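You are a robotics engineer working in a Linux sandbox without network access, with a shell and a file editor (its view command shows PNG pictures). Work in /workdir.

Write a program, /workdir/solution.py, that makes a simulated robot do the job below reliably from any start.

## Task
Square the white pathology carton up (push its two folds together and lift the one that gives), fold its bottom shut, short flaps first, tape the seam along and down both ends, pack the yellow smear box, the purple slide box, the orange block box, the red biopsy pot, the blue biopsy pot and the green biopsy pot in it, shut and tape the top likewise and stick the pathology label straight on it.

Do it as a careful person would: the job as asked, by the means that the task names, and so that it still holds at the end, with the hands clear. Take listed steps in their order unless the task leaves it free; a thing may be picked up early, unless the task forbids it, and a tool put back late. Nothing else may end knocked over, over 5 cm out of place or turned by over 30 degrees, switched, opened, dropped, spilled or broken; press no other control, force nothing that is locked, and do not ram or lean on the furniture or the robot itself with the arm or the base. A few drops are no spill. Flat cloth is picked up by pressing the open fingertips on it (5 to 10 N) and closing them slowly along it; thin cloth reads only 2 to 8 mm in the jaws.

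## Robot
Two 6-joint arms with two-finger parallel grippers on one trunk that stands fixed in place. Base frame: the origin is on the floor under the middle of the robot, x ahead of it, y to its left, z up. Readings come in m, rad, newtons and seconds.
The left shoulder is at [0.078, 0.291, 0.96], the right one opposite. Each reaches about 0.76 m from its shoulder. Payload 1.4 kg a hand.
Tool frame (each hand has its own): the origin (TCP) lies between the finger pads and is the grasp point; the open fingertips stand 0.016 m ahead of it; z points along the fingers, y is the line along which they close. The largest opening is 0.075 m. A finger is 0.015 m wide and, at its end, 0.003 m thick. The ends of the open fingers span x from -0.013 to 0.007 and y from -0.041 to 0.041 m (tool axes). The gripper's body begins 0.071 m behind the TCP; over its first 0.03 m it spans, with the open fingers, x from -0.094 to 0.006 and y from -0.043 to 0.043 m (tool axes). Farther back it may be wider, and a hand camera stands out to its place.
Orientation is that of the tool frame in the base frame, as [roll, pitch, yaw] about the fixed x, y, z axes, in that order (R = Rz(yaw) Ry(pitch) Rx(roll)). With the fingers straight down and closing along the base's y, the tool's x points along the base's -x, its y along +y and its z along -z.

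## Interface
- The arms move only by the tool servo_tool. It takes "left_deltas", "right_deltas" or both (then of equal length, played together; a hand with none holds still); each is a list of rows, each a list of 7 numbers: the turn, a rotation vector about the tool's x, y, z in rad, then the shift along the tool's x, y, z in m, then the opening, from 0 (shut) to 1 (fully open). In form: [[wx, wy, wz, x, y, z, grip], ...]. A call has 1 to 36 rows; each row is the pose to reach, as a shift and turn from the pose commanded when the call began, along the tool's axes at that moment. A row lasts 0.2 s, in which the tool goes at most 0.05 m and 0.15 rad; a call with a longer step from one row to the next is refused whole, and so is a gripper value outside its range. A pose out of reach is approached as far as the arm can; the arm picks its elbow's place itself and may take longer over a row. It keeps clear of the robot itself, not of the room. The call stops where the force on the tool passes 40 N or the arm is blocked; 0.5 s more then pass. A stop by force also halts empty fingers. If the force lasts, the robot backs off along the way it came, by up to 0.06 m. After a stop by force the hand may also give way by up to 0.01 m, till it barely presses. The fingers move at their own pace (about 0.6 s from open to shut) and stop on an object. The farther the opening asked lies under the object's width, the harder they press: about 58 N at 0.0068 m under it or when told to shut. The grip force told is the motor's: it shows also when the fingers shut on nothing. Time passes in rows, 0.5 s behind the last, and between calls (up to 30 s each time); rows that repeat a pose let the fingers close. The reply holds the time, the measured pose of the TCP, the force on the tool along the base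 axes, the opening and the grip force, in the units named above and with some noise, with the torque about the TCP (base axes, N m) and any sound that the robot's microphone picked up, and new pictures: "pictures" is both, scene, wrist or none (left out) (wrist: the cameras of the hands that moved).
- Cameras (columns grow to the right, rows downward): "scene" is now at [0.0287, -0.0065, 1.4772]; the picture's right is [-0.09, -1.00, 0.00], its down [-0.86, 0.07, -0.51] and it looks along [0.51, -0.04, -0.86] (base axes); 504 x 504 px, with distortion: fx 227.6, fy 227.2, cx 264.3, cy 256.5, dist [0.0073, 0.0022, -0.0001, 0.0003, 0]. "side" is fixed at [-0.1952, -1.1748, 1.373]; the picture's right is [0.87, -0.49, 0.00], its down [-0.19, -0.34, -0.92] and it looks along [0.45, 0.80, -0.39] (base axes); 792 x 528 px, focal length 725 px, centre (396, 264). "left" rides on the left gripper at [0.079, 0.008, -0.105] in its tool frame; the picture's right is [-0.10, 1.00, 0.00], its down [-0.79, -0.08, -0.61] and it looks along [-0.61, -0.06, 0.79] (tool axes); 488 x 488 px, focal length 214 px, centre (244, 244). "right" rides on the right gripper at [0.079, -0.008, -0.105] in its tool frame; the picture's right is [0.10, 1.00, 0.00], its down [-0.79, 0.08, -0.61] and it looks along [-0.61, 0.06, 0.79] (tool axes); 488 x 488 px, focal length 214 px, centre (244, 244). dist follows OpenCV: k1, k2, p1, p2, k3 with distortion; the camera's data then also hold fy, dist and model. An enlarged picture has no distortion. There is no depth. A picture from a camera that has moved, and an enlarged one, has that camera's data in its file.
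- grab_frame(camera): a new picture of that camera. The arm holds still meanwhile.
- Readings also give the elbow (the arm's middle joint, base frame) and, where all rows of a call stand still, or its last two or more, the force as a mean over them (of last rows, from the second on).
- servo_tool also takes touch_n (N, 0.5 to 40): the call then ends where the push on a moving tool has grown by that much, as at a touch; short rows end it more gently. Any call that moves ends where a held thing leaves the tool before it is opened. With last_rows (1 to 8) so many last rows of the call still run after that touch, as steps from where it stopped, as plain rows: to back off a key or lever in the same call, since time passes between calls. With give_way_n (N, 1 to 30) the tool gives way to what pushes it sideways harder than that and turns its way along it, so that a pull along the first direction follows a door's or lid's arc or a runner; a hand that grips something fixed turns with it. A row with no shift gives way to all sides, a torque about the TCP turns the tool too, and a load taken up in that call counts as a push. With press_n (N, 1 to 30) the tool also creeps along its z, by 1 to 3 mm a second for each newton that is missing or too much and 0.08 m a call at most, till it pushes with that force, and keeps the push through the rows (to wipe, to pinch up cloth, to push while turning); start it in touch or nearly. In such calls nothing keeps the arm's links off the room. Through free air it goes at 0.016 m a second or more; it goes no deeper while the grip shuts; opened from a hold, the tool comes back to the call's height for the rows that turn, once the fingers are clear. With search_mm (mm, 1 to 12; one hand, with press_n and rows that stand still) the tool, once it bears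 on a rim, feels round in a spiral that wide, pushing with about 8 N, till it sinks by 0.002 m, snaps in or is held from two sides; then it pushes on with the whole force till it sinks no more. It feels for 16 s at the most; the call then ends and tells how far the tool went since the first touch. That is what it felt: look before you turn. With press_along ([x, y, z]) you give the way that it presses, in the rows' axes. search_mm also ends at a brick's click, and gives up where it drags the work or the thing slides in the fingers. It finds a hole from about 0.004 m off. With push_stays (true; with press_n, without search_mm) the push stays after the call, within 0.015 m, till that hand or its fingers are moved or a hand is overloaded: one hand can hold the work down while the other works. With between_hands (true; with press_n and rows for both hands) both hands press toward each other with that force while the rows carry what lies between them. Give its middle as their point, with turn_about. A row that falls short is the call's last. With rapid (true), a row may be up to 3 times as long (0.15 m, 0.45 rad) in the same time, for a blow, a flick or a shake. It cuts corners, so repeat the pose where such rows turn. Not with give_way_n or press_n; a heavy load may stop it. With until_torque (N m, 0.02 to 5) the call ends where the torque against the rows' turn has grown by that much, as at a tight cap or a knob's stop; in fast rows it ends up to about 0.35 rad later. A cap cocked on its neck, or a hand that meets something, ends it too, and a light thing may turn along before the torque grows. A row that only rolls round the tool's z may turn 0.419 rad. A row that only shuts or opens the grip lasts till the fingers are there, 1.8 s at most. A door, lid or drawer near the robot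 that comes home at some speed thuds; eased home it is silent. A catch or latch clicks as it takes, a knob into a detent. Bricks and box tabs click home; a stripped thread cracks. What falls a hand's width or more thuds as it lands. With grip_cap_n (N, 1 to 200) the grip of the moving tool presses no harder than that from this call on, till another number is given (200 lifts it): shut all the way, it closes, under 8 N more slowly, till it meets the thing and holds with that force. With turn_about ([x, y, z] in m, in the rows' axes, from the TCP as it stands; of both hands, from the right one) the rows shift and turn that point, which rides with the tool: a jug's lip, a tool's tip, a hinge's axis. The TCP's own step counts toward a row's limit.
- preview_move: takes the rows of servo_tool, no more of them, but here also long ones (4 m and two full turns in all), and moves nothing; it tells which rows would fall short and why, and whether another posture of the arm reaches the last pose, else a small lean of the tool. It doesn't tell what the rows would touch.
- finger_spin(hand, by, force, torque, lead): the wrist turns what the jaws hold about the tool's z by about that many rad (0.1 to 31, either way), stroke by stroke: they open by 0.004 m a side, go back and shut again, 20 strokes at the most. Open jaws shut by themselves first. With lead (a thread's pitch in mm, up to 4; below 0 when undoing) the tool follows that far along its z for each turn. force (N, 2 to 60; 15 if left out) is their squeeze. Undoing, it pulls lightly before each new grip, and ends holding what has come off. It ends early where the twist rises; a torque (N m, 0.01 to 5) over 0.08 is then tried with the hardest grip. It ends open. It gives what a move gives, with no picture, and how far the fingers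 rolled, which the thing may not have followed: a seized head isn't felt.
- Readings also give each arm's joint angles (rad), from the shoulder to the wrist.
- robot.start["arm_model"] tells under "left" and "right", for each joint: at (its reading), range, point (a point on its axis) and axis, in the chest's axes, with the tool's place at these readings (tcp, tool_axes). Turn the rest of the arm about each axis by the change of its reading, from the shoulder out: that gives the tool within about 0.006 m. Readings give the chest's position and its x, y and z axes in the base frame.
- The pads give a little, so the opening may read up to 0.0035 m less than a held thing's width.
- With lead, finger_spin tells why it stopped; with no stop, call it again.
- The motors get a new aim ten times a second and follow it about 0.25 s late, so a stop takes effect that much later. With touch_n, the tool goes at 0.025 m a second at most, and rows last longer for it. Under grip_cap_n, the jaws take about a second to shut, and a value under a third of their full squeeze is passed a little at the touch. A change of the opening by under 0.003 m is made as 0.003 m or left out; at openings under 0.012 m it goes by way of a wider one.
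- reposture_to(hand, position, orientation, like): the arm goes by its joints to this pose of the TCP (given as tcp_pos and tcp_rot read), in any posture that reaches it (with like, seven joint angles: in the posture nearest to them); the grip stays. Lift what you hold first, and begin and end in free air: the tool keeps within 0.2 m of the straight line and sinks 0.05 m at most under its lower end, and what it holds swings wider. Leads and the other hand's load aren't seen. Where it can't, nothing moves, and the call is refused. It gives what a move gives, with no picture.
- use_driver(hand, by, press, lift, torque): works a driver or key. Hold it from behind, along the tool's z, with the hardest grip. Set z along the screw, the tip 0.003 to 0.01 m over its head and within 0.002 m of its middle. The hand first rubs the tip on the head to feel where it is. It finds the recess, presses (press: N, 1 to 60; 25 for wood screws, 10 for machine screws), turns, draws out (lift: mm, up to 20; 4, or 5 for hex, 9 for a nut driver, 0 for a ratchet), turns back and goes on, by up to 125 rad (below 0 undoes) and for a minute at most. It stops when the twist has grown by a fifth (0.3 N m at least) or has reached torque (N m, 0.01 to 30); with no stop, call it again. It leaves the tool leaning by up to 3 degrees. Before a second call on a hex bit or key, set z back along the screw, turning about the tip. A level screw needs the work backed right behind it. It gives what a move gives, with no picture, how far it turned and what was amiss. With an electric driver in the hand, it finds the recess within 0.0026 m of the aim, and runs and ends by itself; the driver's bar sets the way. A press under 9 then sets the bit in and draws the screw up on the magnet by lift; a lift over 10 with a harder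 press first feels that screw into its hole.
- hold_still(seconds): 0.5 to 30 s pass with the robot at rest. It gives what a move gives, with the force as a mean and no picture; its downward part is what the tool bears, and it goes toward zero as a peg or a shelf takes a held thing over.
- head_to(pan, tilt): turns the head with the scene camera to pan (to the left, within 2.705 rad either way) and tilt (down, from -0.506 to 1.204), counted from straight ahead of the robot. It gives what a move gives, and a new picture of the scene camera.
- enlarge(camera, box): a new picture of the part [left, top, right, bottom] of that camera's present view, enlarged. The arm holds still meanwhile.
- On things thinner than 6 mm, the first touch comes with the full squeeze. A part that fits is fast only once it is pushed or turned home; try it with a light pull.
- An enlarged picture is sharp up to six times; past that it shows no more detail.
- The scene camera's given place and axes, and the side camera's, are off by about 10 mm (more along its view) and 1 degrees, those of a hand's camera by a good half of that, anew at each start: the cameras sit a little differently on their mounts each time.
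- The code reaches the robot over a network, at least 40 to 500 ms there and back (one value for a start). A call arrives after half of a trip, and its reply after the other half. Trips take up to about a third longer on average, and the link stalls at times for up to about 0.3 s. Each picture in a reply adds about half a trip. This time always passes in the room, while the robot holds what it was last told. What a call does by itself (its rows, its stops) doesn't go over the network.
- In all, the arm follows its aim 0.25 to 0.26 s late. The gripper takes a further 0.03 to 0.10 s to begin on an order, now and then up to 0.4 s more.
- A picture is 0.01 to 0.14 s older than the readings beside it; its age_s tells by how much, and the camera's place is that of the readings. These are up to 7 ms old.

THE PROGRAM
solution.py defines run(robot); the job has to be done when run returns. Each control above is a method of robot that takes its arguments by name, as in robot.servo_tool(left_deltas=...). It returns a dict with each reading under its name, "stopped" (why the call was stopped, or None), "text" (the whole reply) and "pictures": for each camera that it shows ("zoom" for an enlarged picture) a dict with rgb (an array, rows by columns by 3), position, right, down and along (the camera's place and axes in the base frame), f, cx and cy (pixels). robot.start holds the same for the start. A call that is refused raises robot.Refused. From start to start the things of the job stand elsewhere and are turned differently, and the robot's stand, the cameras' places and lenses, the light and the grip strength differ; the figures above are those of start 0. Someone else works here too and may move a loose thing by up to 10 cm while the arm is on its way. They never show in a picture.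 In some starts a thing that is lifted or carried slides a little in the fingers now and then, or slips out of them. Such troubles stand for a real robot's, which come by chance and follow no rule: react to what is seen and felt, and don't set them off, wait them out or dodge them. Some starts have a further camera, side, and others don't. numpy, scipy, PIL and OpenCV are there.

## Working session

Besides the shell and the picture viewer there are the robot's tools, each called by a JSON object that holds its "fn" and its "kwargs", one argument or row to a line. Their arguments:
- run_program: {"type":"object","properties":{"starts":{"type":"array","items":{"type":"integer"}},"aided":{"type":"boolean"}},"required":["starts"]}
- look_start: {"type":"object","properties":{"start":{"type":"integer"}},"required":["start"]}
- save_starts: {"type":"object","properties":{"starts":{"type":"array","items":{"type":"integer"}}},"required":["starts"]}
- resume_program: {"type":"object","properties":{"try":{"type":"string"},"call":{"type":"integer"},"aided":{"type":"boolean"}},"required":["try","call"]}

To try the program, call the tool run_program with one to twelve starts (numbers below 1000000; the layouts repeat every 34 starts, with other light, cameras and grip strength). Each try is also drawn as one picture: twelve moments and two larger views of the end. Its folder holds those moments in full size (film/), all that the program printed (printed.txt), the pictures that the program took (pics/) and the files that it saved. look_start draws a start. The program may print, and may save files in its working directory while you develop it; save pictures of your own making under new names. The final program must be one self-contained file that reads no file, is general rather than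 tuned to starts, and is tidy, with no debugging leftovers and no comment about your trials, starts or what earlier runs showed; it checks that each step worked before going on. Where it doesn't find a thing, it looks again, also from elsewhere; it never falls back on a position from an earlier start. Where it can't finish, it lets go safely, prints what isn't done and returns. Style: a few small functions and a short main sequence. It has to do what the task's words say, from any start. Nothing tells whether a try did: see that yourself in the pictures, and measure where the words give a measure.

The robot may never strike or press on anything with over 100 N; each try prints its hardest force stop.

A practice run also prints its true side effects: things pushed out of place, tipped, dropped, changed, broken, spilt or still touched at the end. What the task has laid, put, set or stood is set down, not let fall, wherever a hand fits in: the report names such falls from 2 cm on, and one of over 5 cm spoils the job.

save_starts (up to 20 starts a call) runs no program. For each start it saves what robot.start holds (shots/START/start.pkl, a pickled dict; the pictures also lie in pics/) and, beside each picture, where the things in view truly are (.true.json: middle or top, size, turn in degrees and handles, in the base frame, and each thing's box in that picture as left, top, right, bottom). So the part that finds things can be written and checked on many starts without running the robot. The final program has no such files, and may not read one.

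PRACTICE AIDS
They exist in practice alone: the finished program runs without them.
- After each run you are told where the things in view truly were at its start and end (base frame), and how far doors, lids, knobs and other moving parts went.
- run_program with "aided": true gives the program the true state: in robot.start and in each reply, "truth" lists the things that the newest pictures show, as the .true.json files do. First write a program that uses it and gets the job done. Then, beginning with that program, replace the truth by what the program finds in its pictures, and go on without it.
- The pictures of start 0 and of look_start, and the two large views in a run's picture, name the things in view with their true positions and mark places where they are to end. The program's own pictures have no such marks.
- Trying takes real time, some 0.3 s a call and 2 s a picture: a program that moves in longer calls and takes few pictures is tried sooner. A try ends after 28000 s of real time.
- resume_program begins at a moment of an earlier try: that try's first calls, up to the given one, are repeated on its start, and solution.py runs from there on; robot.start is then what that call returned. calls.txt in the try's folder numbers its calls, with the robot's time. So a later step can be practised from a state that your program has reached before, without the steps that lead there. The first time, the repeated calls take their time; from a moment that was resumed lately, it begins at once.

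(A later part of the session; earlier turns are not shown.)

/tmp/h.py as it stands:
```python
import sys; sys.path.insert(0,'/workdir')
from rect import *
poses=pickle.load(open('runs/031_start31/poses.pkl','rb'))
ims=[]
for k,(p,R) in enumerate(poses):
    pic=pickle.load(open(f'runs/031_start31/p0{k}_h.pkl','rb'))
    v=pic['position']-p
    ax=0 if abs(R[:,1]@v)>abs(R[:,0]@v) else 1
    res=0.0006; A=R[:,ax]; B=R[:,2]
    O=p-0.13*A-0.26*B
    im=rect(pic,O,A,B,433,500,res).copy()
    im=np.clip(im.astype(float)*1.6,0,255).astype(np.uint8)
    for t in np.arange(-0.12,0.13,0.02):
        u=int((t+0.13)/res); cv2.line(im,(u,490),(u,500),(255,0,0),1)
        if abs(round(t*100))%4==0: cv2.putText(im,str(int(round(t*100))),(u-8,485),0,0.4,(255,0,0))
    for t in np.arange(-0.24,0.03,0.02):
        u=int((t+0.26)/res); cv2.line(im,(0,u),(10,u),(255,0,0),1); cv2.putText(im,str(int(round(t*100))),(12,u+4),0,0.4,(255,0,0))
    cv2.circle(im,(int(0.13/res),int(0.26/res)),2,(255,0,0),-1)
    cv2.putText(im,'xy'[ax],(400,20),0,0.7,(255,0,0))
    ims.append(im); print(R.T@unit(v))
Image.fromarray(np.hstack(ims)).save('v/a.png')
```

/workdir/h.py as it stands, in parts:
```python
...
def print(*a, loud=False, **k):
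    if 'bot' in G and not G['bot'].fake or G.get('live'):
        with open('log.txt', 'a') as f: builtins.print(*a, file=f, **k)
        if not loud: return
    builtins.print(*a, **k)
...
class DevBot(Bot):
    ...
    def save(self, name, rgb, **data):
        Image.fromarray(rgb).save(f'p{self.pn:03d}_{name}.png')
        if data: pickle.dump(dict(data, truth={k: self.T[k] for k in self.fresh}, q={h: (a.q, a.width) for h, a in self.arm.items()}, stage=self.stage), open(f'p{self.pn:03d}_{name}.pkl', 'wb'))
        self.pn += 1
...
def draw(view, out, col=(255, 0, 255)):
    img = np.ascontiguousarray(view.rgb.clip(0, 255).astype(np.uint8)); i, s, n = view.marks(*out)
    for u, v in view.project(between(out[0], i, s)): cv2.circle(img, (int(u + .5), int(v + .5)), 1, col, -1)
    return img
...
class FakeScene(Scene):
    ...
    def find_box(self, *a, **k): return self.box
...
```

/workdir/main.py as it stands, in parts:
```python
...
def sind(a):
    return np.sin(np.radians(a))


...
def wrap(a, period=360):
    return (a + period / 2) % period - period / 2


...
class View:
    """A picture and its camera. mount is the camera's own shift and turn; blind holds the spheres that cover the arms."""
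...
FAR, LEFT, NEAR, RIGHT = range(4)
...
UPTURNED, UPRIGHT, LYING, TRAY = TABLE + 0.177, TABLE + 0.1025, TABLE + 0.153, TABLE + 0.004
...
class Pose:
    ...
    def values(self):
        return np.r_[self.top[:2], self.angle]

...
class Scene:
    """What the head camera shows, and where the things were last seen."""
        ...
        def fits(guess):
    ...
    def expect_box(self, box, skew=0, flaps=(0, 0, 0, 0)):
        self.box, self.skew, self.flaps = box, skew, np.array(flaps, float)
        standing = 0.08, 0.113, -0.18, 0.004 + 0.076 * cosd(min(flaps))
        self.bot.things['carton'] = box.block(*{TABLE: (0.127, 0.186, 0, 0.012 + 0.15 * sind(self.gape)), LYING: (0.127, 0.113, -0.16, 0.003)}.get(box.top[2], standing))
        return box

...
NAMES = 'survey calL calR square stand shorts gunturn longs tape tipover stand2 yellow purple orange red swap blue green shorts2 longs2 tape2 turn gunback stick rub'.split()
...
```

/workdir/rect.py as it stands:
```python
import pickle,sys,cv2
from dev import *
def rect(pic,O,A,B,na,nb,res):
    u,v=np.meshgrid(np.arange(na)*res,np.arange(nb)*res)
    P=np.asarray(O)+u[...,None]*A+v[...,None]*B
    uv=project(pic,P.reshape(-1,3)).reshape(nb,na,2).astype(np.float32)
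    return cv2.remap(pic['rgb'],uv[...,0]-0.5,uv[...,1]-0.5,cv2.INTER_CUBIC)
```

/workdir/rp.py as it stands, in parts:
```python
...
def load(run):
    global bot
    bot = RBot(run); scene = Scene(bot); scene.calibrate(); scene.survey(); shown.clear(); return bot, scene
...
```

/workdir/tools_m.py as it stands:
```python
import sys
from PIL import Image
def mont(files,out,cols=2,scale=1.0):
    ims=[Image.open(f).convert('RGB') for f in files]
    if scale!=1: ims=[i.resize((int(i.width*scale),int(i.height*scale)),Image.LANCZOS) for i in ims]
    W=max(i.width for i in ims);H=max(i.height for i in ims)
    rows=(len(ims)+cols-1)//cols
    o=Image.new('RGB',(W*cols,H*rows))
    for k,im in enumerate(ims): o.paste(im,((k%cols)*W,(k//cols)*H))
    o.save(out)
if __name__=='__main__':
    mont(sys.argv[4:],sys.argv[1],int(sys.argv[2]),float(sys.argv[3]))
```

```bash
cd /workdir && grep -h -E "stood|spread" runs/126_start*/log.txt runs/125_start*/log.txt | cut -c1-150; sed -n 90,125p runs/126_start2048/log.txt | cut -c1-200
```

```text
   44 stood  bbf=1 bw=90 fbf=0 lbf=1 lw=90 rbf=-0 rw=90 [0.387, -0.041, 0.866] -71.0 90
   49 spread  bbf=-4 bw=106 fbf=-7 lbf=1 lw=74 rbf=-0 rw=74 [0.391, -0.039, 0.866] -52.0 90 l[16 4 6] r[-10 1 3]
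   141 spread  bbf=-4 bw=107 fbf=-8 lbf=1 lw=73 rbf=-0 rw=73 [0.382, -0.015, 0.866] -66.0 90 l[18 1 4] r[-15 6 -1]
   211 stood  btf=1 fbf=90 ftf=1 ltf=0 lw=88 rtf=0 rw=88 [0.52, 0.031, 0.792] -70.0 90 l[-4 -2 -1]
   272 spread  btf=-5 bw=92 ftf=-10 ltf=-1 lw=88 rtf=-1 rw=88 [0.399, -0.014, 0.792] 104.0 90 l[19 2 7] r[-16 7 1]
   48 stood  bbf=-6 bw=98 fbf=0 lbf=0 lw=82 rbf=-0 rw=82 [0.353, 0.014, 0.866] -71.0 90 l[-1 3 11]
   53 spread  bbf=-13 bw=105 fbf=-7 lbf=0 lw=75 rbf=-0 rw=75 [0.354, 0.012, 0.866] -57.0 90 l[13 0 5] r[-11 2 0]
   68 spread  bbf=-11 bw=100 fbf=-7 lbf=46 lw=80 rbf=45 rw=80 [0.358, -0.021, 0.866] -38.0 90 l[11 1 4] r[-8 -4 -1]
   82 spread  bbf=-12 bw=100 fbf=-8 lbf=48 lw=80 rbf=45 rw=80 [0.347, -0.013, 0.866] -58.0 90 l[14 0 6] r[-12 2 2]
   177 stood  btf=1 fbf=90 ftf=1 ltf=-0 lw=90 rtf=0 rw=90 [0.501, 0.032, 0.792] -70.0 90 l[0 2 9]
   243 spread  btf=-4 bw=90 ftf=-8 ltf=-1 lw=90 rtf=-1 rw=90 [0.359, -0.019, 0.792] 104.0 90 l[18 3 7] r[-19 3 0]
   39 stood  bbf=1 bw=96 fbf=0 lbf=0 lw=84 rbf=-0 rw=84 [0.338, -0.018, 0.866] -72.0 90
   44 spread  bbf=-3 bw=105 fbf=-7 lbf=0 lw=75 rbf=-0 rw=75 [0.337, -0.02, 0.866] -55.0 90 l[14 3 5] r[-14 2 -3]
   107 stood  btf=1 fbf=90 ftf=1 ltf=-0 lw=89 rtf=0 rw=89 [0.487, 0.022, 0.792] -70.0 90 l[-1 1 5] r[0 0 1]
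   169 spread  bbf=90 btf=-4 bw=91 ftf=-9 ltf=-1 lw=89 rtf=-1 [0.362, -0.017, 0.792] 104.0 90 l[20 1 8] r[-18 5 -4]
   35 stood  bbf=-2 bw=92 fbf=0 lbf=0 lw=88 rbf=-0 rw=88 [0.398, -0.044, 0.866] -66.0 90 l[0 2 7] r[-1 2 3]
   40 spread  bbf=-5 bw=106 fbf=-3 lbf=0 lw=74 rbf=-0 rw=74 [0.388, -0.048, 0.866] -37.0 90 l[8 1 3] r[1 -1 6]
   56 spread  bbf=-8 bw=100 fbf=-6 lbf=0 lw=80 rbf=46 rw=80 [0.369, -0.027, 0.866] -57.0 90 l[13 5 4] r[-12 1 -2]
   112 stood  btf=1 fbf=90 ftf=1 ltf=-0 lw=88 rtf=0 rw=88 [0.538, 0.017, 0.792] -65.0 90 l[0 2 9]
   178 spread  btf=-4 bw=92 ftf=-9 ltf=-1 lw=88 rtf=-1 rw=88 [0.365, -0.013, 0.792] 105.0 90 l[19 3 5] r[-18 6 1]
   34 stood  bbf=1 bw=91 fbf=0 lbf=0 lw=89 rbf=-0 rw=89 [0.372, -0.066, 0.866] -59.0 90 l[-4 1 1]
   42 spread  bbf=-3 bw=102 fbf=-7 lbf=0 lw=78 rbf=-0 rw=78 [0.349, -0.03, 0.866] -60.0 90 l[15 2 3] r[-13 2 -3]
   109 stood  bbf=90 fbf=90 ftf=1 lbf=90 ltf=-0 lw=89 rbf=90 [0.5, 0.007, 0.895] -90.0 180 l[-2 3 6] r[3 6 18]
   139 stood  btf=1 fbf=90 ftf=1 ltf=-0 lw=89 rtf=0 rw=89 [0.495, 0.017, 0.792] -58.0 90 l[0 -2 -6] r[1 1 2]
   201 spread  bbf=90 btf=-4 bw=91 ftf=-9 ltf=-2 lw=89 rtf=-1 [0.368, -0.028, 0.792] 105.0 90 l[21 3 8] r[-17 4 -2]
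   39 stood  bbf=-7 bw=92 fbf=0 lbf=-0 lw=88 rbf=0 rw=88 [0.448, -0.039, 0.866] -59.0 90 l[-4 -4 0]
   47 spread  bbf=-10 bw=105 fbf=-2 lbf=-0 lw=75 rbf=0 rw=75 [0.388, -0.025, 0.866] -37.0 89 l[9 2 0] r[4 2 0]
   60 spread  bbf=-10 bw=107 fbf=-4 lbf=1 lw=73 rbf=36 rw=73 [0.39, -0.042, 0.866] -46.0 90 l[15 5 3]
   129 stood  btf=1 fbf=90 ftf=1 ltf=1 lw=88 rtf=0 rw=88 [0.553, 0.014, 0.792] -63.0 90 l[-1 -2 -4] r[-3 0 5]
   199 spread  btf=-4 bw=92 ftf=-8 ltf=-1 lw=88 rtf=-1 rw=88 [0.4, -0.023, 0.792] 105.0 90 l[20 2 6] r[-15 6 -1]
   214 spread  bbf=90 btf=-4 bw=92 ftf=-9 ltf=71 lw=88 rtf=71 [0.399, -0.023, 0.792] 108.0 90 l[19 2 9] r[-16 5 -1]
   41 stood  bbf=-6 bw=94 fbf=0 lbf=0 lw=86 rbf=-0 rw=86 [0.365, -0.012, 0.875] -69.0 93 l[-4 -4 -7] r[3 1 8]
   46 spread  bbf=-11 bw=106 fbf=-8 lbf=0 lw=74 rbf=-0 rw=74 [0.357, -0.016, 0.866] -54.0 90 l[16 4 4] r[-13 2 1]
   117 stood  btf=1 fbf=90 ftf=1 ltf=-0 lw=89 rtf=0 rw=89 [0.495, 0.031, 0.792] -69.0 90 l[-1 1 5]
   179 spread  btf=-4 bw=91 ftf=-10 ltf=-2 lw=89 rtf=-1 rw=89 [0.361, -0.015, 0.792] 106.0 90 l[21 3 9] r[-19 4 -2]
   34 stood  bbf=1 bw=90 fbf=0 lbf=1 lw=90 rbf=-0 rw=90 [0.386, -0.066, 0.866] -71.0 90 l[-3 0 1]
   42 spread  bbf=-3 bw=103 fbf=-6 lbf=1 lw=77 rbf=-0 rw=77 [0.369, -0.011, 0.866] -72.0 90 l[16 0 3] r[-14 5 -3]
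   62 spread  bbf=-4 bw=93 fbf=-7 lbf=78 lw=87 rbf=79 rw=87 [0.367, -0.039, 0.866] -62.0 90 l[17 1 6] r[-14 3 0]
   119 stood  btf=1 fbf=90 ftf=1 ltf=-0 lw=89 rtf=0 rw=89 [0.523, -0.006, 0.792] -72.0 90 l[-3 -2 0]
   184 spread  btf=-4 bw=91 ftf=-9 ltf=-1 lw=89 rtf=-1 rw=89 [0.398, -0.028, 0.792] 105.0 90 l[20 3 7] r[-16 5 -1]
   43 stood  bbf=-5 bw=96 fbf=0 lbf=0 lw=84 rbf=-0 rw=84 [0.337, -0.018, 0.871] -71.0 92 l[-2 2 1] r[2 -1 3]
   48 stood  bbf=-4 bw=90 fbf=0 lbf=1 lw=90 rbf=0 rw=90 [0.349, -0.008, 0.872] -85.0 92 l[-4 0 1] r[-4 1 -3]
   33 stood  bbf=-2 bw=98 fbf=0 lbf=0 lw=82 rbf=-0 rw=82 [0.334, -0.01, 0.872] -69.0 92 l[-1 2 6] r[-3 2 2]
   38 stood  bbf=0 bw=90 fbf=0 lbf=0 lw=90 rbf=-0 rw=90 [0.375, -0.016, 0.894] -85.0 101 l[-2 2 7] r[8 2 16]
   106 carried  fbf=90 ftf=1 lbf=90 lw=89 rbf=90 rtf=0 rw=89 [0.488, 0.001, 0.895] -84.0 180 l[-2 3 5]
   107 down  fbf=90 ftf=1 lbf=90 lw=89 rbf=90 rtf=0 rw=89 [0.488, 0.001, 0.895] -84.0 180 l[-2 3 5]
   108 released  fbf=90 ftf=1 lbf=90 lw=89 rbf=90 rtf=0 rw=89 [0.488, 0.001, 0.895] -84.0 180 l[-2 3 5]
   109 stood  bbf=90 fbf=90 ftf=1 lbf=90 ltf=-0 lw=89 rbf=90 [0.5, 0.007, 0.895] -90.0 180 l[-2 3 6] r[3 6 18]
   fit 110 carton2 0.30/414 [441 8 20 -2 12 0 4 10] 
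   fit 111 carton2 0.31/410 [461 19 10 3 0 3 -15 2] 
   fit 112 carton2 0.28/402 [440 8 21 -2 9 5 0 11] 
   fit 113 carton2 0.30/410 [461 19 11 2 0 3 -15 2] 
   fit 114 carton2 0.48/412 [451 9 1 4 -3 6 -11 0] 
   fit 115 carton2 0.62/324 [406 11 1 -2 99 6 27 0] 
   fit 116 carton2 0.51/416 [321 8 0 2 27 3 -19 1] 
   fit 117 carton2 0.51/416 [321 8 0 2 27 3 -19 2] 
   fit 118 carton2 0.41/412 [455 10 1 6 -1 6 -14 3] 
   fit 119 carton2 0.42/412 [451 9 1 4 -3 -2 -11 -1] 
   fit 120 carton2 0.58/377 [478 13 1 1 16 10 27 -3] 
   fit 122 carton2 0.47/412 [327 7 1 2 31 4 90 2] 
   fit 123 carton2 0.52/383 [327 8 1 1 30 3 41 1] 
   fit 124 carton2 0.50/409 [451 9 1 4 -3 -2 -11 0] 
   fit 125 carton2 0.50/409 [451 9 1 4 -3 -2 -11 0] 
   fit 126 carton2 0.47/409 [451 9 1 4 -3 -5 -11 0] 
   fit 127 carton2 0.44/322 [405 9 1 8 93 -1 28 1] 
   fit 128 carton2 0.49/412 [327 8 1 2 31 2 90 1] 
   fit 129 carton2 0.49/411 [327 8 1 3 31 9 90 1] 
   fit 130 carton2 0.50/411 [451 10 1 4 -3 6 -11 0] 
   fit 131 carton2 0.50/413 [451 9 1 4 -3 -5 -11 -1] 
   RETRY 593 stand2 stand_up:1533 overturn:1488 the carton has not turned over
   stand right [-1, 55, 0, 0] 0.008
   136 carried  btf=1 fbf=90 ftf=-0 ltf=-0 lw=89 rtf=0 rw=89 [0.501, 0.011, 0.864] -59.0 119 l[0 -1 -5] r[-1 -3 -5]
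   137 down  btf=1 fbf=90 ftf=8 ltf=-0 lw=89 rtf=0 rw=89 [0.507, 0.02, 0.85] -59.0 114 l[0 -1 -5] r[5 5 7]
   NOTE 620 stand2 ["right hand out of reach, approached as far as the arm can: row 1 (row 1: the arm can't take that pose from this posture; short by 0.0 m and 0.052 rad)"]
   138 released  btf=1 fbf=90 ftf=1 ltf=-0 lw=89 rtf=0 rw=89 [0.507, 0.024, 0.843] -57.0 111 l[0 -2 -5] r[6 5 9]
   139 stood  btf=1 fbf=90 ftf=1 ltf=-0 lw=89 rtf=0 rw=89 [0.495, 0.017, 0.792] -58.0 90 l[0 -2 -6] r[1 1 2]
   ASTRAY 629 stand2 right 32 0.0
   ASTRAY 630 stand2 right 10 0.0

== stand2 632
```

```bash
cd /workdir && ls -t *.py | head -12; cat t38.py; echo ------; cat t37.py | head -50; echo -----; cat rp.py; sed -n 220,260p h.py
```

```text
solution.py
main.py
t38.py
h.py
t37.py
safe_124.py
t36.py
e7.py
t35.py
t34.py
t2.py
t3.py
from rp import *
import rp, io, contextlib
with contextlib.redirect_stdout(io.StringIO()): bot, scene = load('runs/124_start1018')
scene.expect_box(Pose((0.407, 0.009), 23, UPTURNED), -4, (3, 85, 2, 85))
keep = []
for k in (296, 365, 431):
    bot.k = k
    for f in (LEFT, RIGHT): scene.expect_flap(f, 85)
    scene.find_box(LEFT, RIGHT); keep.append(shown[-1])
shown[:] = keep
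sheet(cols=3, scale=0.8)
------
from rp import *
import rp
for run in sys.argv[1:]:
    bot, scene = load('runs/124_start' + run)
    box = scene.spot(FOLDING.raised(UPTURNED), swing=15)
    xs = np.arange(0.15, 0.5, 0.004); edge = xs[(scene.lookup(scene.inside, np.column_stack([xs, 0 * xs])) > 0).argmax()]
    builtins.print(run, 'spot', box.values.round(3), 'edge', edge.round(3), 'flat goal', scene.spot(Pose((0.42, 0), 5, TABLE), np.vstack([patch(0.1, 0.16), grid([-0.03, 0.015], [0.198, -0.208], [0])]), 30, 16).values.round(3))
-----
"""replay vision on the pictures of a plain run"""
import sys, json, glob, os
from PIL import Image
import h
from h import *
class RBot(Bot):
    fake = False
    def __init__(s, run):
        Bot.__init__(s, Fake(pickle.load(open('/workdir/shots/0/start.pkl', 'rb'))))
        s.run = run; s.k = 0; s.stage = ''; s.pn = 0
        s.files = sorted(glob.glob(run + '/pics/*.png'), key=lambda f: int(os.path.basename(f).split('_')[0]))
        for hh, side in ENDS:
            out = yawed(55 * side); a = s.arm[hh]; a.q = a.wanted = a.posture(np.array([0.25, 0.57 * side, 1.0]), lean(out[:, 0], out[:, 1], 15))
    def park(s, *a): pass
    def pic(s, kind):
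        for f in s.files:
            n, c = os.path.basename(f)[:-4].split('_')
            if int(n) > s.k and c == kind:
                s.k = int(n); d = {k: np.array(v) if isinstance(v, list) else v for k, v in json.load(open(f[:-4] + '.json')).items()}; d['rgb'] = np.array(Image.open(f).convert('RGB')); return d
    def call(s, name, **kw):
        kind = {'head_to': 'scene', 'enlarge': 'zoom'}.get(name) or kw['camera']
        return {'pictures': {kind: s.pic(kind)}}
shown = []
def dev(tag, *x):
    if tag == 'fit':
        name, view, wire, values, seen, found = x
        builtins.print('fit', bot.k, name, f'{found.sum() / (seen.sum() + 1e-9):.2f}/{seen.sum():.0f}', ii(values * np.r_[1000, 1000, np.ones(len(values) - 2)])); shown.append(draw(view, wire(values)))
m.dev = dev
def load(run):
    global bot
    bot = RBot(run); scene = Scene(bot); scene.calibrate(); scene.survey(); shown.clear(); return bot, scene
def sheet(out='v/a.png', cols=3, scale=0.8):
    import tools_m
    for k, im in enumerate(shown): Image.fromarray(im).save(f'/tmp/s{k}.png')
    tools_m.mont([f'/tmp/s{k}.png' for k in range(len(shown))], out, cols, scale)
            break
        if not fake: pickle.dump(bot.J, open('joints.pkl', 'wb')); bot.robot = None; pickle.dump((bot, scene), open(f'ck_{name}.pkl', 'wb')); bot.robot = robot
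        if quiet: log += [f'{name} {k}={v[0]}@{v[1]}' for k, v in bot.worst.items() if k in ('bend', 'dev') or k.startswith('more') or k == 'detour' and v[0] > 2.5 or k == 'rest' and v[1] < 0.015 or k[1:] == 'gap' and v[0] < float(os.environ.get('G', -0.003)) or k[1:] == 'slack' and v[0] < float(os.environ.get('S', 0.01))]
        elif fake: print('==', name, *[f'{k}={v[0]}@{v[1]}' for k, v in bot.worst.items()], f'{time.time() - t:.1f}s')
        else: print(f'\n== {name} {bot.n}')
        if name == C['until']: break
    return log
def dry(n, quiet=True):
    import h
    return h.staged(h.Fake(pickle.load(open(f'/workdir/shots/{n}/start.pkl', 'rb'))), n, quiet)
if __name__ == '__main__':
    if sys.argv[1:] == ['all']:
        with multiprocessing.Pool(os.cpu_count()) as pool:
            for n, log in enumerate(pool.map(dry, range(34))):
                if log: print(n, *[l.replace("'", '') for l in log], sep=' | ')
    else: dry(int(sys.argv[1]) if len(sys.argv) > 1 else 31, False)
```

```bash
cd /workdir && python tools_m.py v/a.png 3 0.9 runs/126_start2048/p10[2-5]_fit*.png runs/126_start2069/p046*.png runs/126_start2069/p058*.png; ls runs/126_start2069/p05[89]* runs/126_start2048/p10[0-5]*.png
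```

```text
runs/126_start2048/p100_fit_carton2.png
runs/126_start2048/p101_fit_carton2.png
runs/126_start2048/p102_fit_carton2.png
runs/126_start2048/p103_fit_carton2.png
runs/126_start2048/p104_fit_carton2.png
runs/126_start2048/p105_fit_carton2.png
runs/126_start2069/p058_fit_carton2.pkl
runs/126_start2069/p058_fit_carton2.png
runs/126_start2069/p059_fit_carton2.pkl
runs/126_start2069/p059_fit_carton2.png
```

View /workdir/v/a.png

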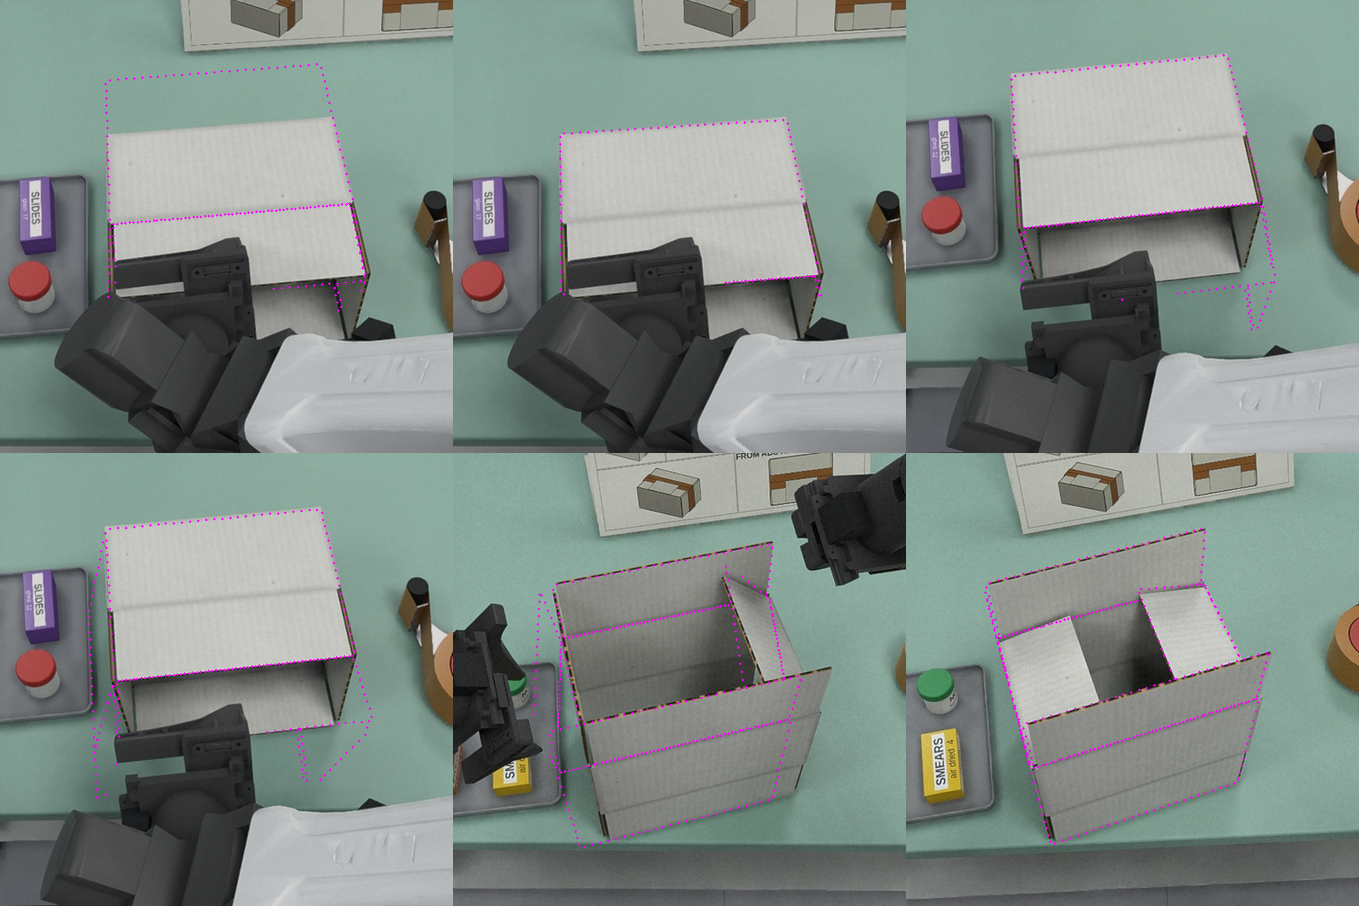

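```bash
cd /workdir && python - <<'E'
import pickle,glob
import h
fs=sorted(glob.glob('runs/*/p*_fit_carton2.pkl')); print(len(fs))
import collections; print(collections.Counter(f.split('/')[1] for f in fs))
for f in ('runs/126_start2069/p058_fit_carton2.pkl','runs/126_start2048/p103_fit_carton2.pkl'):
    d=pickle.load(open(f,'rb')); print(d['values'], d['box'].values, d['box'].top, d['flaps'], d['stage'])
    for k,t in d['truth'].items():
        if k.startswith('C'): print('  ',k,{a:b for a,b in t.items() if a not in('name','box')})
E
df -h /workdir | tail -1
```

```text
1430
Counter({'126_start2040': 187, '126_start2045': 139, '126_start2048': 127, '126_start2063': 122, '126_start2047': 109, '126_start2069': 105, '126_start2066': 99, '126_start2046': 89, '107_start12': 73, '107_start0': 37, '107_start28': 32, '107_start19': 29, '107_start2': 29, '107_start33': 29, '107_start23': 27, '107_start5': 27, '107_start9': 27, '106_start5': 20, '106_start12': 19, '125_start1020': 13, '106_start23': 12, '125_start1013': 12, '125_start1015': 12, '125_start1018': 12, '118_start1009': 11, '106_start33': 10, '106_start19': 4, '118_start1006': 4, '118_start1010': 4, '118_start53': 4, '118_start6': 4, '107_start26': 2})
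[ 0.438 -0.013 16.994 -2.28  -2.463  0.338 -0.797 77.402] [ 0.441 -0.024 16.482] [ 0.441 -0.024  0.917] [-1.771 85.    -2.498 85.   ] shorts
   C {'centre': [0.364, -0.033, 0.866], 'size': [0.22, 0.101, 0.004], 'yaw': -73.0, 'tilt': 90, 'foot_top_z': [0.816, 0.917]}
   C inside {'top': [0.437, -0.011, 0.911], 'size': [0.208, 0.138], 'yaw': -73.0}
[  0.416  -0.005   4.744   1.35   10.39   -2.635 -10.986   3.674] [0.496 0.001 5.991] [0.496 0.001 0.893] [ 10.153  -2.635 -10.986   3.756] stand2
   C {'centre': [0.488, 0.001, 0.895], 'size': [0.22, 0.101, 0.004], 'yaw': -84.0, 'tilt': 180, 'foot_top_z': [0.894, 0.897]}
   C inside {'top': [0.533, 0.005, 0.819], 'size': [0.208, 0.138], 'yaw': -84.0}
   C front top flap {'centre': [0.4, -0.009, 0.895], 'handles': [[0.37, -0.012, 0.894]], 'moves': 'turns', 'axis': [0.1, -0.99, 0.0], 'pivot': [0.438, -0.005, 0.895], 'now': 1.1, 'shut_open': [90.0, 0.0]}
   C left top flap {'centre': [0.392, 0.101, 0.818], 'handles': [[0.363, 0.098, 0.818]], 'moves': 'turns', 'axis': [0.0, 0.02, 1.0], 'pivot': [0.43, 0.105, 0.818], 'now': -0.0, 'shut_open': [90.0, 0.0]}
   C right top flap {'centre': [0.416, -0.121, 0.819], 'handles': [[0.386, -0.124, 0.819]], 'moves': 'turns', 'axis': [0.0, -0.02, -1.0], 'pivot': [0.454, -0.117, 0.819], 'now': 0.0, 'shut_open': [90.0, 0.0]}
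   C back top flap {'centre': [0.4, -0.012, 0.743], 'handles': [[0.371, -0.015, 0.743]], 'moves': 'turns', 'axis': [-0.1, 0.99, 0.0], 'pivot': [0.438, -0.008, 0.742], 'now': 1.2, 'shut_open': [90.0, 0.0]}
   C front bottom flap {'centre': [0.539, 0.006, 0.857], 'handles': [[0.535, 0.042, 0.827]], 'moves': 'turns', 'axis': [-0.1, 0.99, 0.0], 'pivot': [0.539, 0.006, 0.895], 'now': 90.2, 'shut_open': [90.0, 0.0]}
   C left wall {'centre': [0.477, 0.11, 0.818], 'moves': 'turns', 'axis': [0.99, 0.1, 0.0], 'pivot': [0.477, 0.107, 0.743], 'now': 88.7, 'shut_open': [90.0, 0.0]}
   C right wall {'centre': [0.5, -0.112, 0.819], 'moves': 'turns', 'axis': [0.99, 0.1, 0.0], 'pivot': [0.5, -0.109, 0.894], 'now': 88.7, 'shut_open': [90.0, 0.0]}
/dev/vda        252G   13G   69G  16% /
```

```bash
cd /workdir && cat > t39.py <<'E'
"""offline test of find_box on the records of run 126"""
import sys, glob, pickle, multiprocessing, builtins
import h
from h import *
class Stop(Exception): pass
class B:
    things = {}
    def park(s, *a): raise Stop
def records():
    out = []
    for run in sorted(glob.glob('runs/12[5-9]_*') + glob.glob('runs/13*')):
        last, skew = None, 0
        for f in sorted(glob.glob(run + '/p*_fit_carton2.pkl')):
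            d = pickle.load(open(f, 'rb')); key = d['pic']['rgb'][::7, ::7].tobytes(); g = (d['box'].values.tobytes(), d['flaps'].tobytes())
            if last is None or key != last[0] and g != last[1]:
                out.append((f, 0 if not d['flaps'].any() or np.linalg.norm(d['box'].values - prev[:3]) > 1e-6 else prev[3]))
            last, prev = (key, g), d['values']
    return out
def test(job):
    f, skew = job; d = pickle.load(open(f, 'rb')); T = d['truth']; fits = []
    s = Scene.__new__(Scene); s.bot = B(); s.taped = False; s.free = np.ones((3, 3)); s.table = None
    s.deep = 0.1025 if d['stage'] in m.NAMES[9:] else 0.177
    view = View(dict(d['pic'], rgb=d['pic']['rgb'] * d['gains']['scene']), d['mount']['scene'], d['blind']); s.look = lambda *a: view
    m.dev = lambda tag, *x: fits.append(x) if x[0] == 'carton2' else None
    s.expect_box(d['box'], skew, d['flaps']); fl = d['flaps']
    doubt = [k for k in (LEFT, RIGHT) if fl[k] in (45, 85)] or ([FAR, NEAR] if fl[FAR] in (43, 90) or fl[NEAR] in (43, 90) else [])
    try: box = s.find_box(*doubt)
    except Stop: box = None
    got = np.r_[s.box.values, s.skew, s.flaps]
    x = min(fits, key=lambda x: np.abs(x[3] - got).sum()); share = x[5].sum() / (x[4].sum() + 10)
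    lying = abs(s.box.top[2] - LYING) < 1e-3; e = 'bottom' if s.deep > 0.15 else 'top'
    names = ['back', 'left', 'front', 'right'] if e == 'bottom' else ['front', 'left', 'back', 'right']
    err = {}
    if 'C inside' in T:
        t = T['C inside']; yaw = t['yaw'] + 90
        if abs(wrap(yaw - got[2])) > 90: names = names[2:] + names[:2]
        err['a'] = wrap(got[2] - yaw, 180)
        if lying and 'C' in T: err['p'] = 1000 * np.linalg.norm(np.array(T['C']['centre'][:2]) - got[:2])
        if not lying:
            dd = (np.r_[t['top'][:2] - got[:2], 0]) @ s.box.axes; err['p'] = 1000 * np.hypot(dd[0], max(0, abs(dd[1]) - abs(0.0765 * sind(got[3]))))
    if 'C left wall' in T: err['s'] = abs(got[3]) - abs(T['C left wall']['now'] - 90)
    for k, n in enumerate(names):
        t = T.get(f'C {n} {e} flap')
        if t and not lying and not (k % 2 and min(fl[[0, 2]]) > 30): err['f%d' % k] = got[4 + k] - t['now']
    for k in doubt:
        if 'f%d' % k not in err: err['g%d' % k] = got[4 + k] - fl[k]
    bad = {k: round(v) for k, v in err.items() if abs(v) > {'a': 3, 'p': 9, 's': 4, 'f': 12, 'g': 15}[k[0]]}
    if box is None or bad: Image.fromarray(draw(view, x[2](x[3]))).save('/tmp/e_' + f.split('start')[1].replace('/', '_')[:9] + '.png')
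    return f, d['stage'], box is not None, share, bad, doubt
if __name__ == '__main__':
    try: R = pickle.load(open('/tmp/recs.pkl', 'rb'))
    except Exception: R = records(); pickle.dump(R, open('/tmp/recs.pkl', 'wb'))
    if sys.argv[1:]: R = [r for r in R if any(a in r[0] for a in sys.argv[1:])]
    os.system('rm -f /tmp/e_*.png')
    with multiprocessing.Pool(2) as pool: out = pool.map(test, R)
    for f, stage, ok, share, bad, doubt in out:
        if bad or not ok: builtins.print(f.split('start')[1][:9], stage, 'BAD' if ok else 'rej', round(share, 2), bad, doubt)
    sh = np.array([o[3] for o in out if o[2] and not o[4]])
    builtins.print(len(out), 'bad', sum(1 for o in out if o[2] and o[4]), 'rej', sum(1 for o in out if not o[2]), 'shares', np.percentile(sh, [1, 5, 25, 50]).round(2))
E
export OMP_NUM_THREADS=1 OPENBLAS_NUM_THREADS=1; rm -f /tmp/recs.pkl; time python t39.py
```

```text
multiprocessing.pool.RemoteTraceback: 
"""
Traceback (most recent call last):
  File "/workdir/t39.py", line 25, in test
    s.expect_box(d['box'], skew, d['flaps']); fl = d['flaps']
    ~~~~~~~~~~~~^^^^^^^^^^^^^^^^^^^^^^^^^^^^
  File "/workdir/main.py", line 1112, in expect_box
    self.bot.things['carton'] = box.block(*{TABLE: (0.127, 0.186, 0, 0.012 + 0.15 * sind(self.gape)), LYING: (0.127, 0.113, -0.16, 0.003)}.get(box.top[2], standing))
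                                                                                         ^^^^^^^^^
AttributeError: 'Scene' object has no attribute 'gape'. Did you mean: 'taped'?
"""

The above exception was the direct cause of the following exception:

Traceback (most recent call last):
  File "/workdir/t39.py", line 55, in <module>
    with multiprocessing.Pool(2) as pool: out = pool.map(test, R)
                                                ~~~~~~~~^^^^^^^^^
AttributeError: 'Scene' object has no attribute 'gape'

real	0m0.768s
user	0m0.395s
sys	0m0.290s
```

```bash
cd /workdir && sed -i 's/s.taped = False; s.free/s.taped = False; s.gape = 0; s.free/' t39.py && export OMP_NUM_THREADS=1 OPENBLAS_NUM_THREADS=1; time python t39.py 2>&1 | tail -70
```

```text
2045/p055 shorts BAD 0.86 {'f0': 13} []
2045/p057 shorts BAD 0.67 {'s': 9, 'f0': 14} [3]
2045/p059 shorts BAD 0.65 {'s': 9, 'f0': 13} []
2045/p067 shorts BAD 0.85 {'f1': -55} []
2045/p069 shorts BAD 0.85 {'f0': 109} []
2045/p072 shorts BAD 0.9 {'f0': 109, 'f1': -60} [1]
2045/p075 shorts BAD 0.83 {'f1': -60} []
2045/p076 shorts BAD 0.71 {'f1': -61} []
2045/p078 shorts BAD 0.76 {'f1': -60} []
2045/p080 shorts BAD 0.76 {'f1': -61} []
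2045/p083 shorts BAD 0.81 {'f1': -57} []
2045/p084 shorts BAD 0.88 {'f1': -62} []
2045/p133 tape BAD 0.75 {'f0': 33, 'f2': 30} []
2045/p135 tape BAD 0.77 {'f0': 34, 'f2': 31} []
2045/p137 tape BAD 0.78 {'f0': 33, 'f2': 31} []
2045/p140 tape BAD 0.65 {'f2': -75} [0, 2]
2045/p263 longs2 BAD 0.76 {'f1': -19} [0, 2]
2045/p265 longs2 BAD 0.72 {'f1': -17} []
2046/p033 square BAD 0.89 {'p': 11} []
2046/p034 stand BAD 0.89 {'p': 11} []
2046/p035 stand BAD 0.9 {'p': 11} []
2046/p049 shorts BAD 0.7 {'s': 8} [3]
2046/p183 longs2 BAD 0.86 {'f3': 21} []
2046/p184 longs2 BAD 0.89 {'f3': 17} []
2046/p185 longs2 BAD 0.89 {'f3': 19} []
2046/p189 longs2 BAD 0.81 {'f1': -20} [0, 2]
2046/p190 longs2 BAD 0.86 {'f1': -19} []
2047/p041 shorts rej 0.5 {'a': -30, 'p': 43, 's': -13} []
2047/p047 shorts BAD 0.63 {'s': 9} [3]
2047/p198 longs2 BAD 0.7 {'f1': -26} [0, 2]
2047/p200 longs2 BAD 0.62 {'f0': 16, 'f1': -24} []
2047/p203 longs2 BAD 0.78 {'g0': -25} [0, 2]
2048/p043 shorts BAD 0.63 {'a': -5} []
2048/p045 shorts BAD 0.64 {'p': 31, 's': -12} []
2048/p047 shorts BAD 0.71 {'s': 8} [3]
2048/p049 shorts BAD 0.71 {'s': 7} []
2048/p104 stand2 BAD 0.62 {'p': 74} []
2048/p110 stand2 rej 0.29 {'a': 29, 'p': 101} []
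2048/p176 swap BAD 0.85 {'f0': 93} []
2048/p177 swap BAD 0.85 {'f0': 91} []
2048/p222 longs2 BAD 0.75 {'f1': -18} [0, 2]
2048/p224 longs2 BAD 0.7 {'f1': -16} []
2063/p033 square BAD 0.88 {'p': 9} []
2063/p034 stand BAD 0.9 {'p': 9} []
2063/p035 stand BAD 0.87 {'p': 9} []
2063/p061 shorts rej 0.63 {'a': -23, 'p': 23, 's': -15} []
2063/p071 shorts BAD 0.76 {'s': -13} []
2063/p074 shorts BAD 0.74 {'f1': -41} [1]
2063/p076 shorts BAD 0.74 {'s': -7} []
2063/p175 swap BAD 0.8 {'f2': 61} []
2063/p176 swap BAD 0.86 {'f2': 75} []
2063/p210 shorts2 BAD 0.86 {'g1': -85, 'g3': -16} [1, 3]
2063/p213 shorts2 BAD 0.89 {'f1': -71} []
2063/p215 shorts2 BAD 0.76 {'f1': -72} []
2063/p217 shorts2 BAD 0.85 {'f1': -76} []
2063/p231 longs2 BAD 0.76 {'f1': -16} [0, 2]
2066/p047 shorts rej 0.53 {'a': -18, 'p': 25, 's': -13} []
2066/p057 shorts rej 0.6 {'p': 19, 's': -15} []
2066/p059 shorts BAD 0.69 {'s': 9} [3]
2066/p190 shorts2 BAD 0.89 {'g3': -15} [1, 3]
2066/p199 longs2 BAD 0.72 {'f1': -22} [0, 2]
2066/p201 longs2 BAD 0.67 {'f1': -22} []
2069/p046 shorts BAD 0.66 {'s': 10} [3]
2069/p061 shorts BAD 0.85 {'f1': -79} []
2069/p063 shorts BAD 0.85 {'f1': -82} []
2069/p064 shorts BAD 0.83 {'f1': -86} []
2069/p195 shorts2 BAD 0.86 {'g1': -18, 'g3': -15} [1, 3]
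2069/p204 longs2 BAD 0.72 {'f1': -18} [0, 2]
2069/p206 longs2 BAD 0.74 {'f1': -15} []
763 bad 86 rej 9 shares [0.7  0.74 0.83 0.88]
real	3m28.771s
user	6m38.812s
sys	0m10.326s
```

```bash
cd /workdir && python tools_m.py v/a.png 4 0.7 /tmp/e_2048_p176.png /tmp/e_2063_p175.png /tmp/e_2045_p069.png /tmp/e_2045_p133.png /tmp/e_2047_p203.png /tmp/e_2069_p195.png /tmp/e_2063_p210.png /tmp/e_2047_p200.png /tmp/e_2046_p049.png /tmp/e_2045_p057.png /tmp/e_2063_p074.png /tmp/e_2046_p183.png
```

```text
(no output)
```

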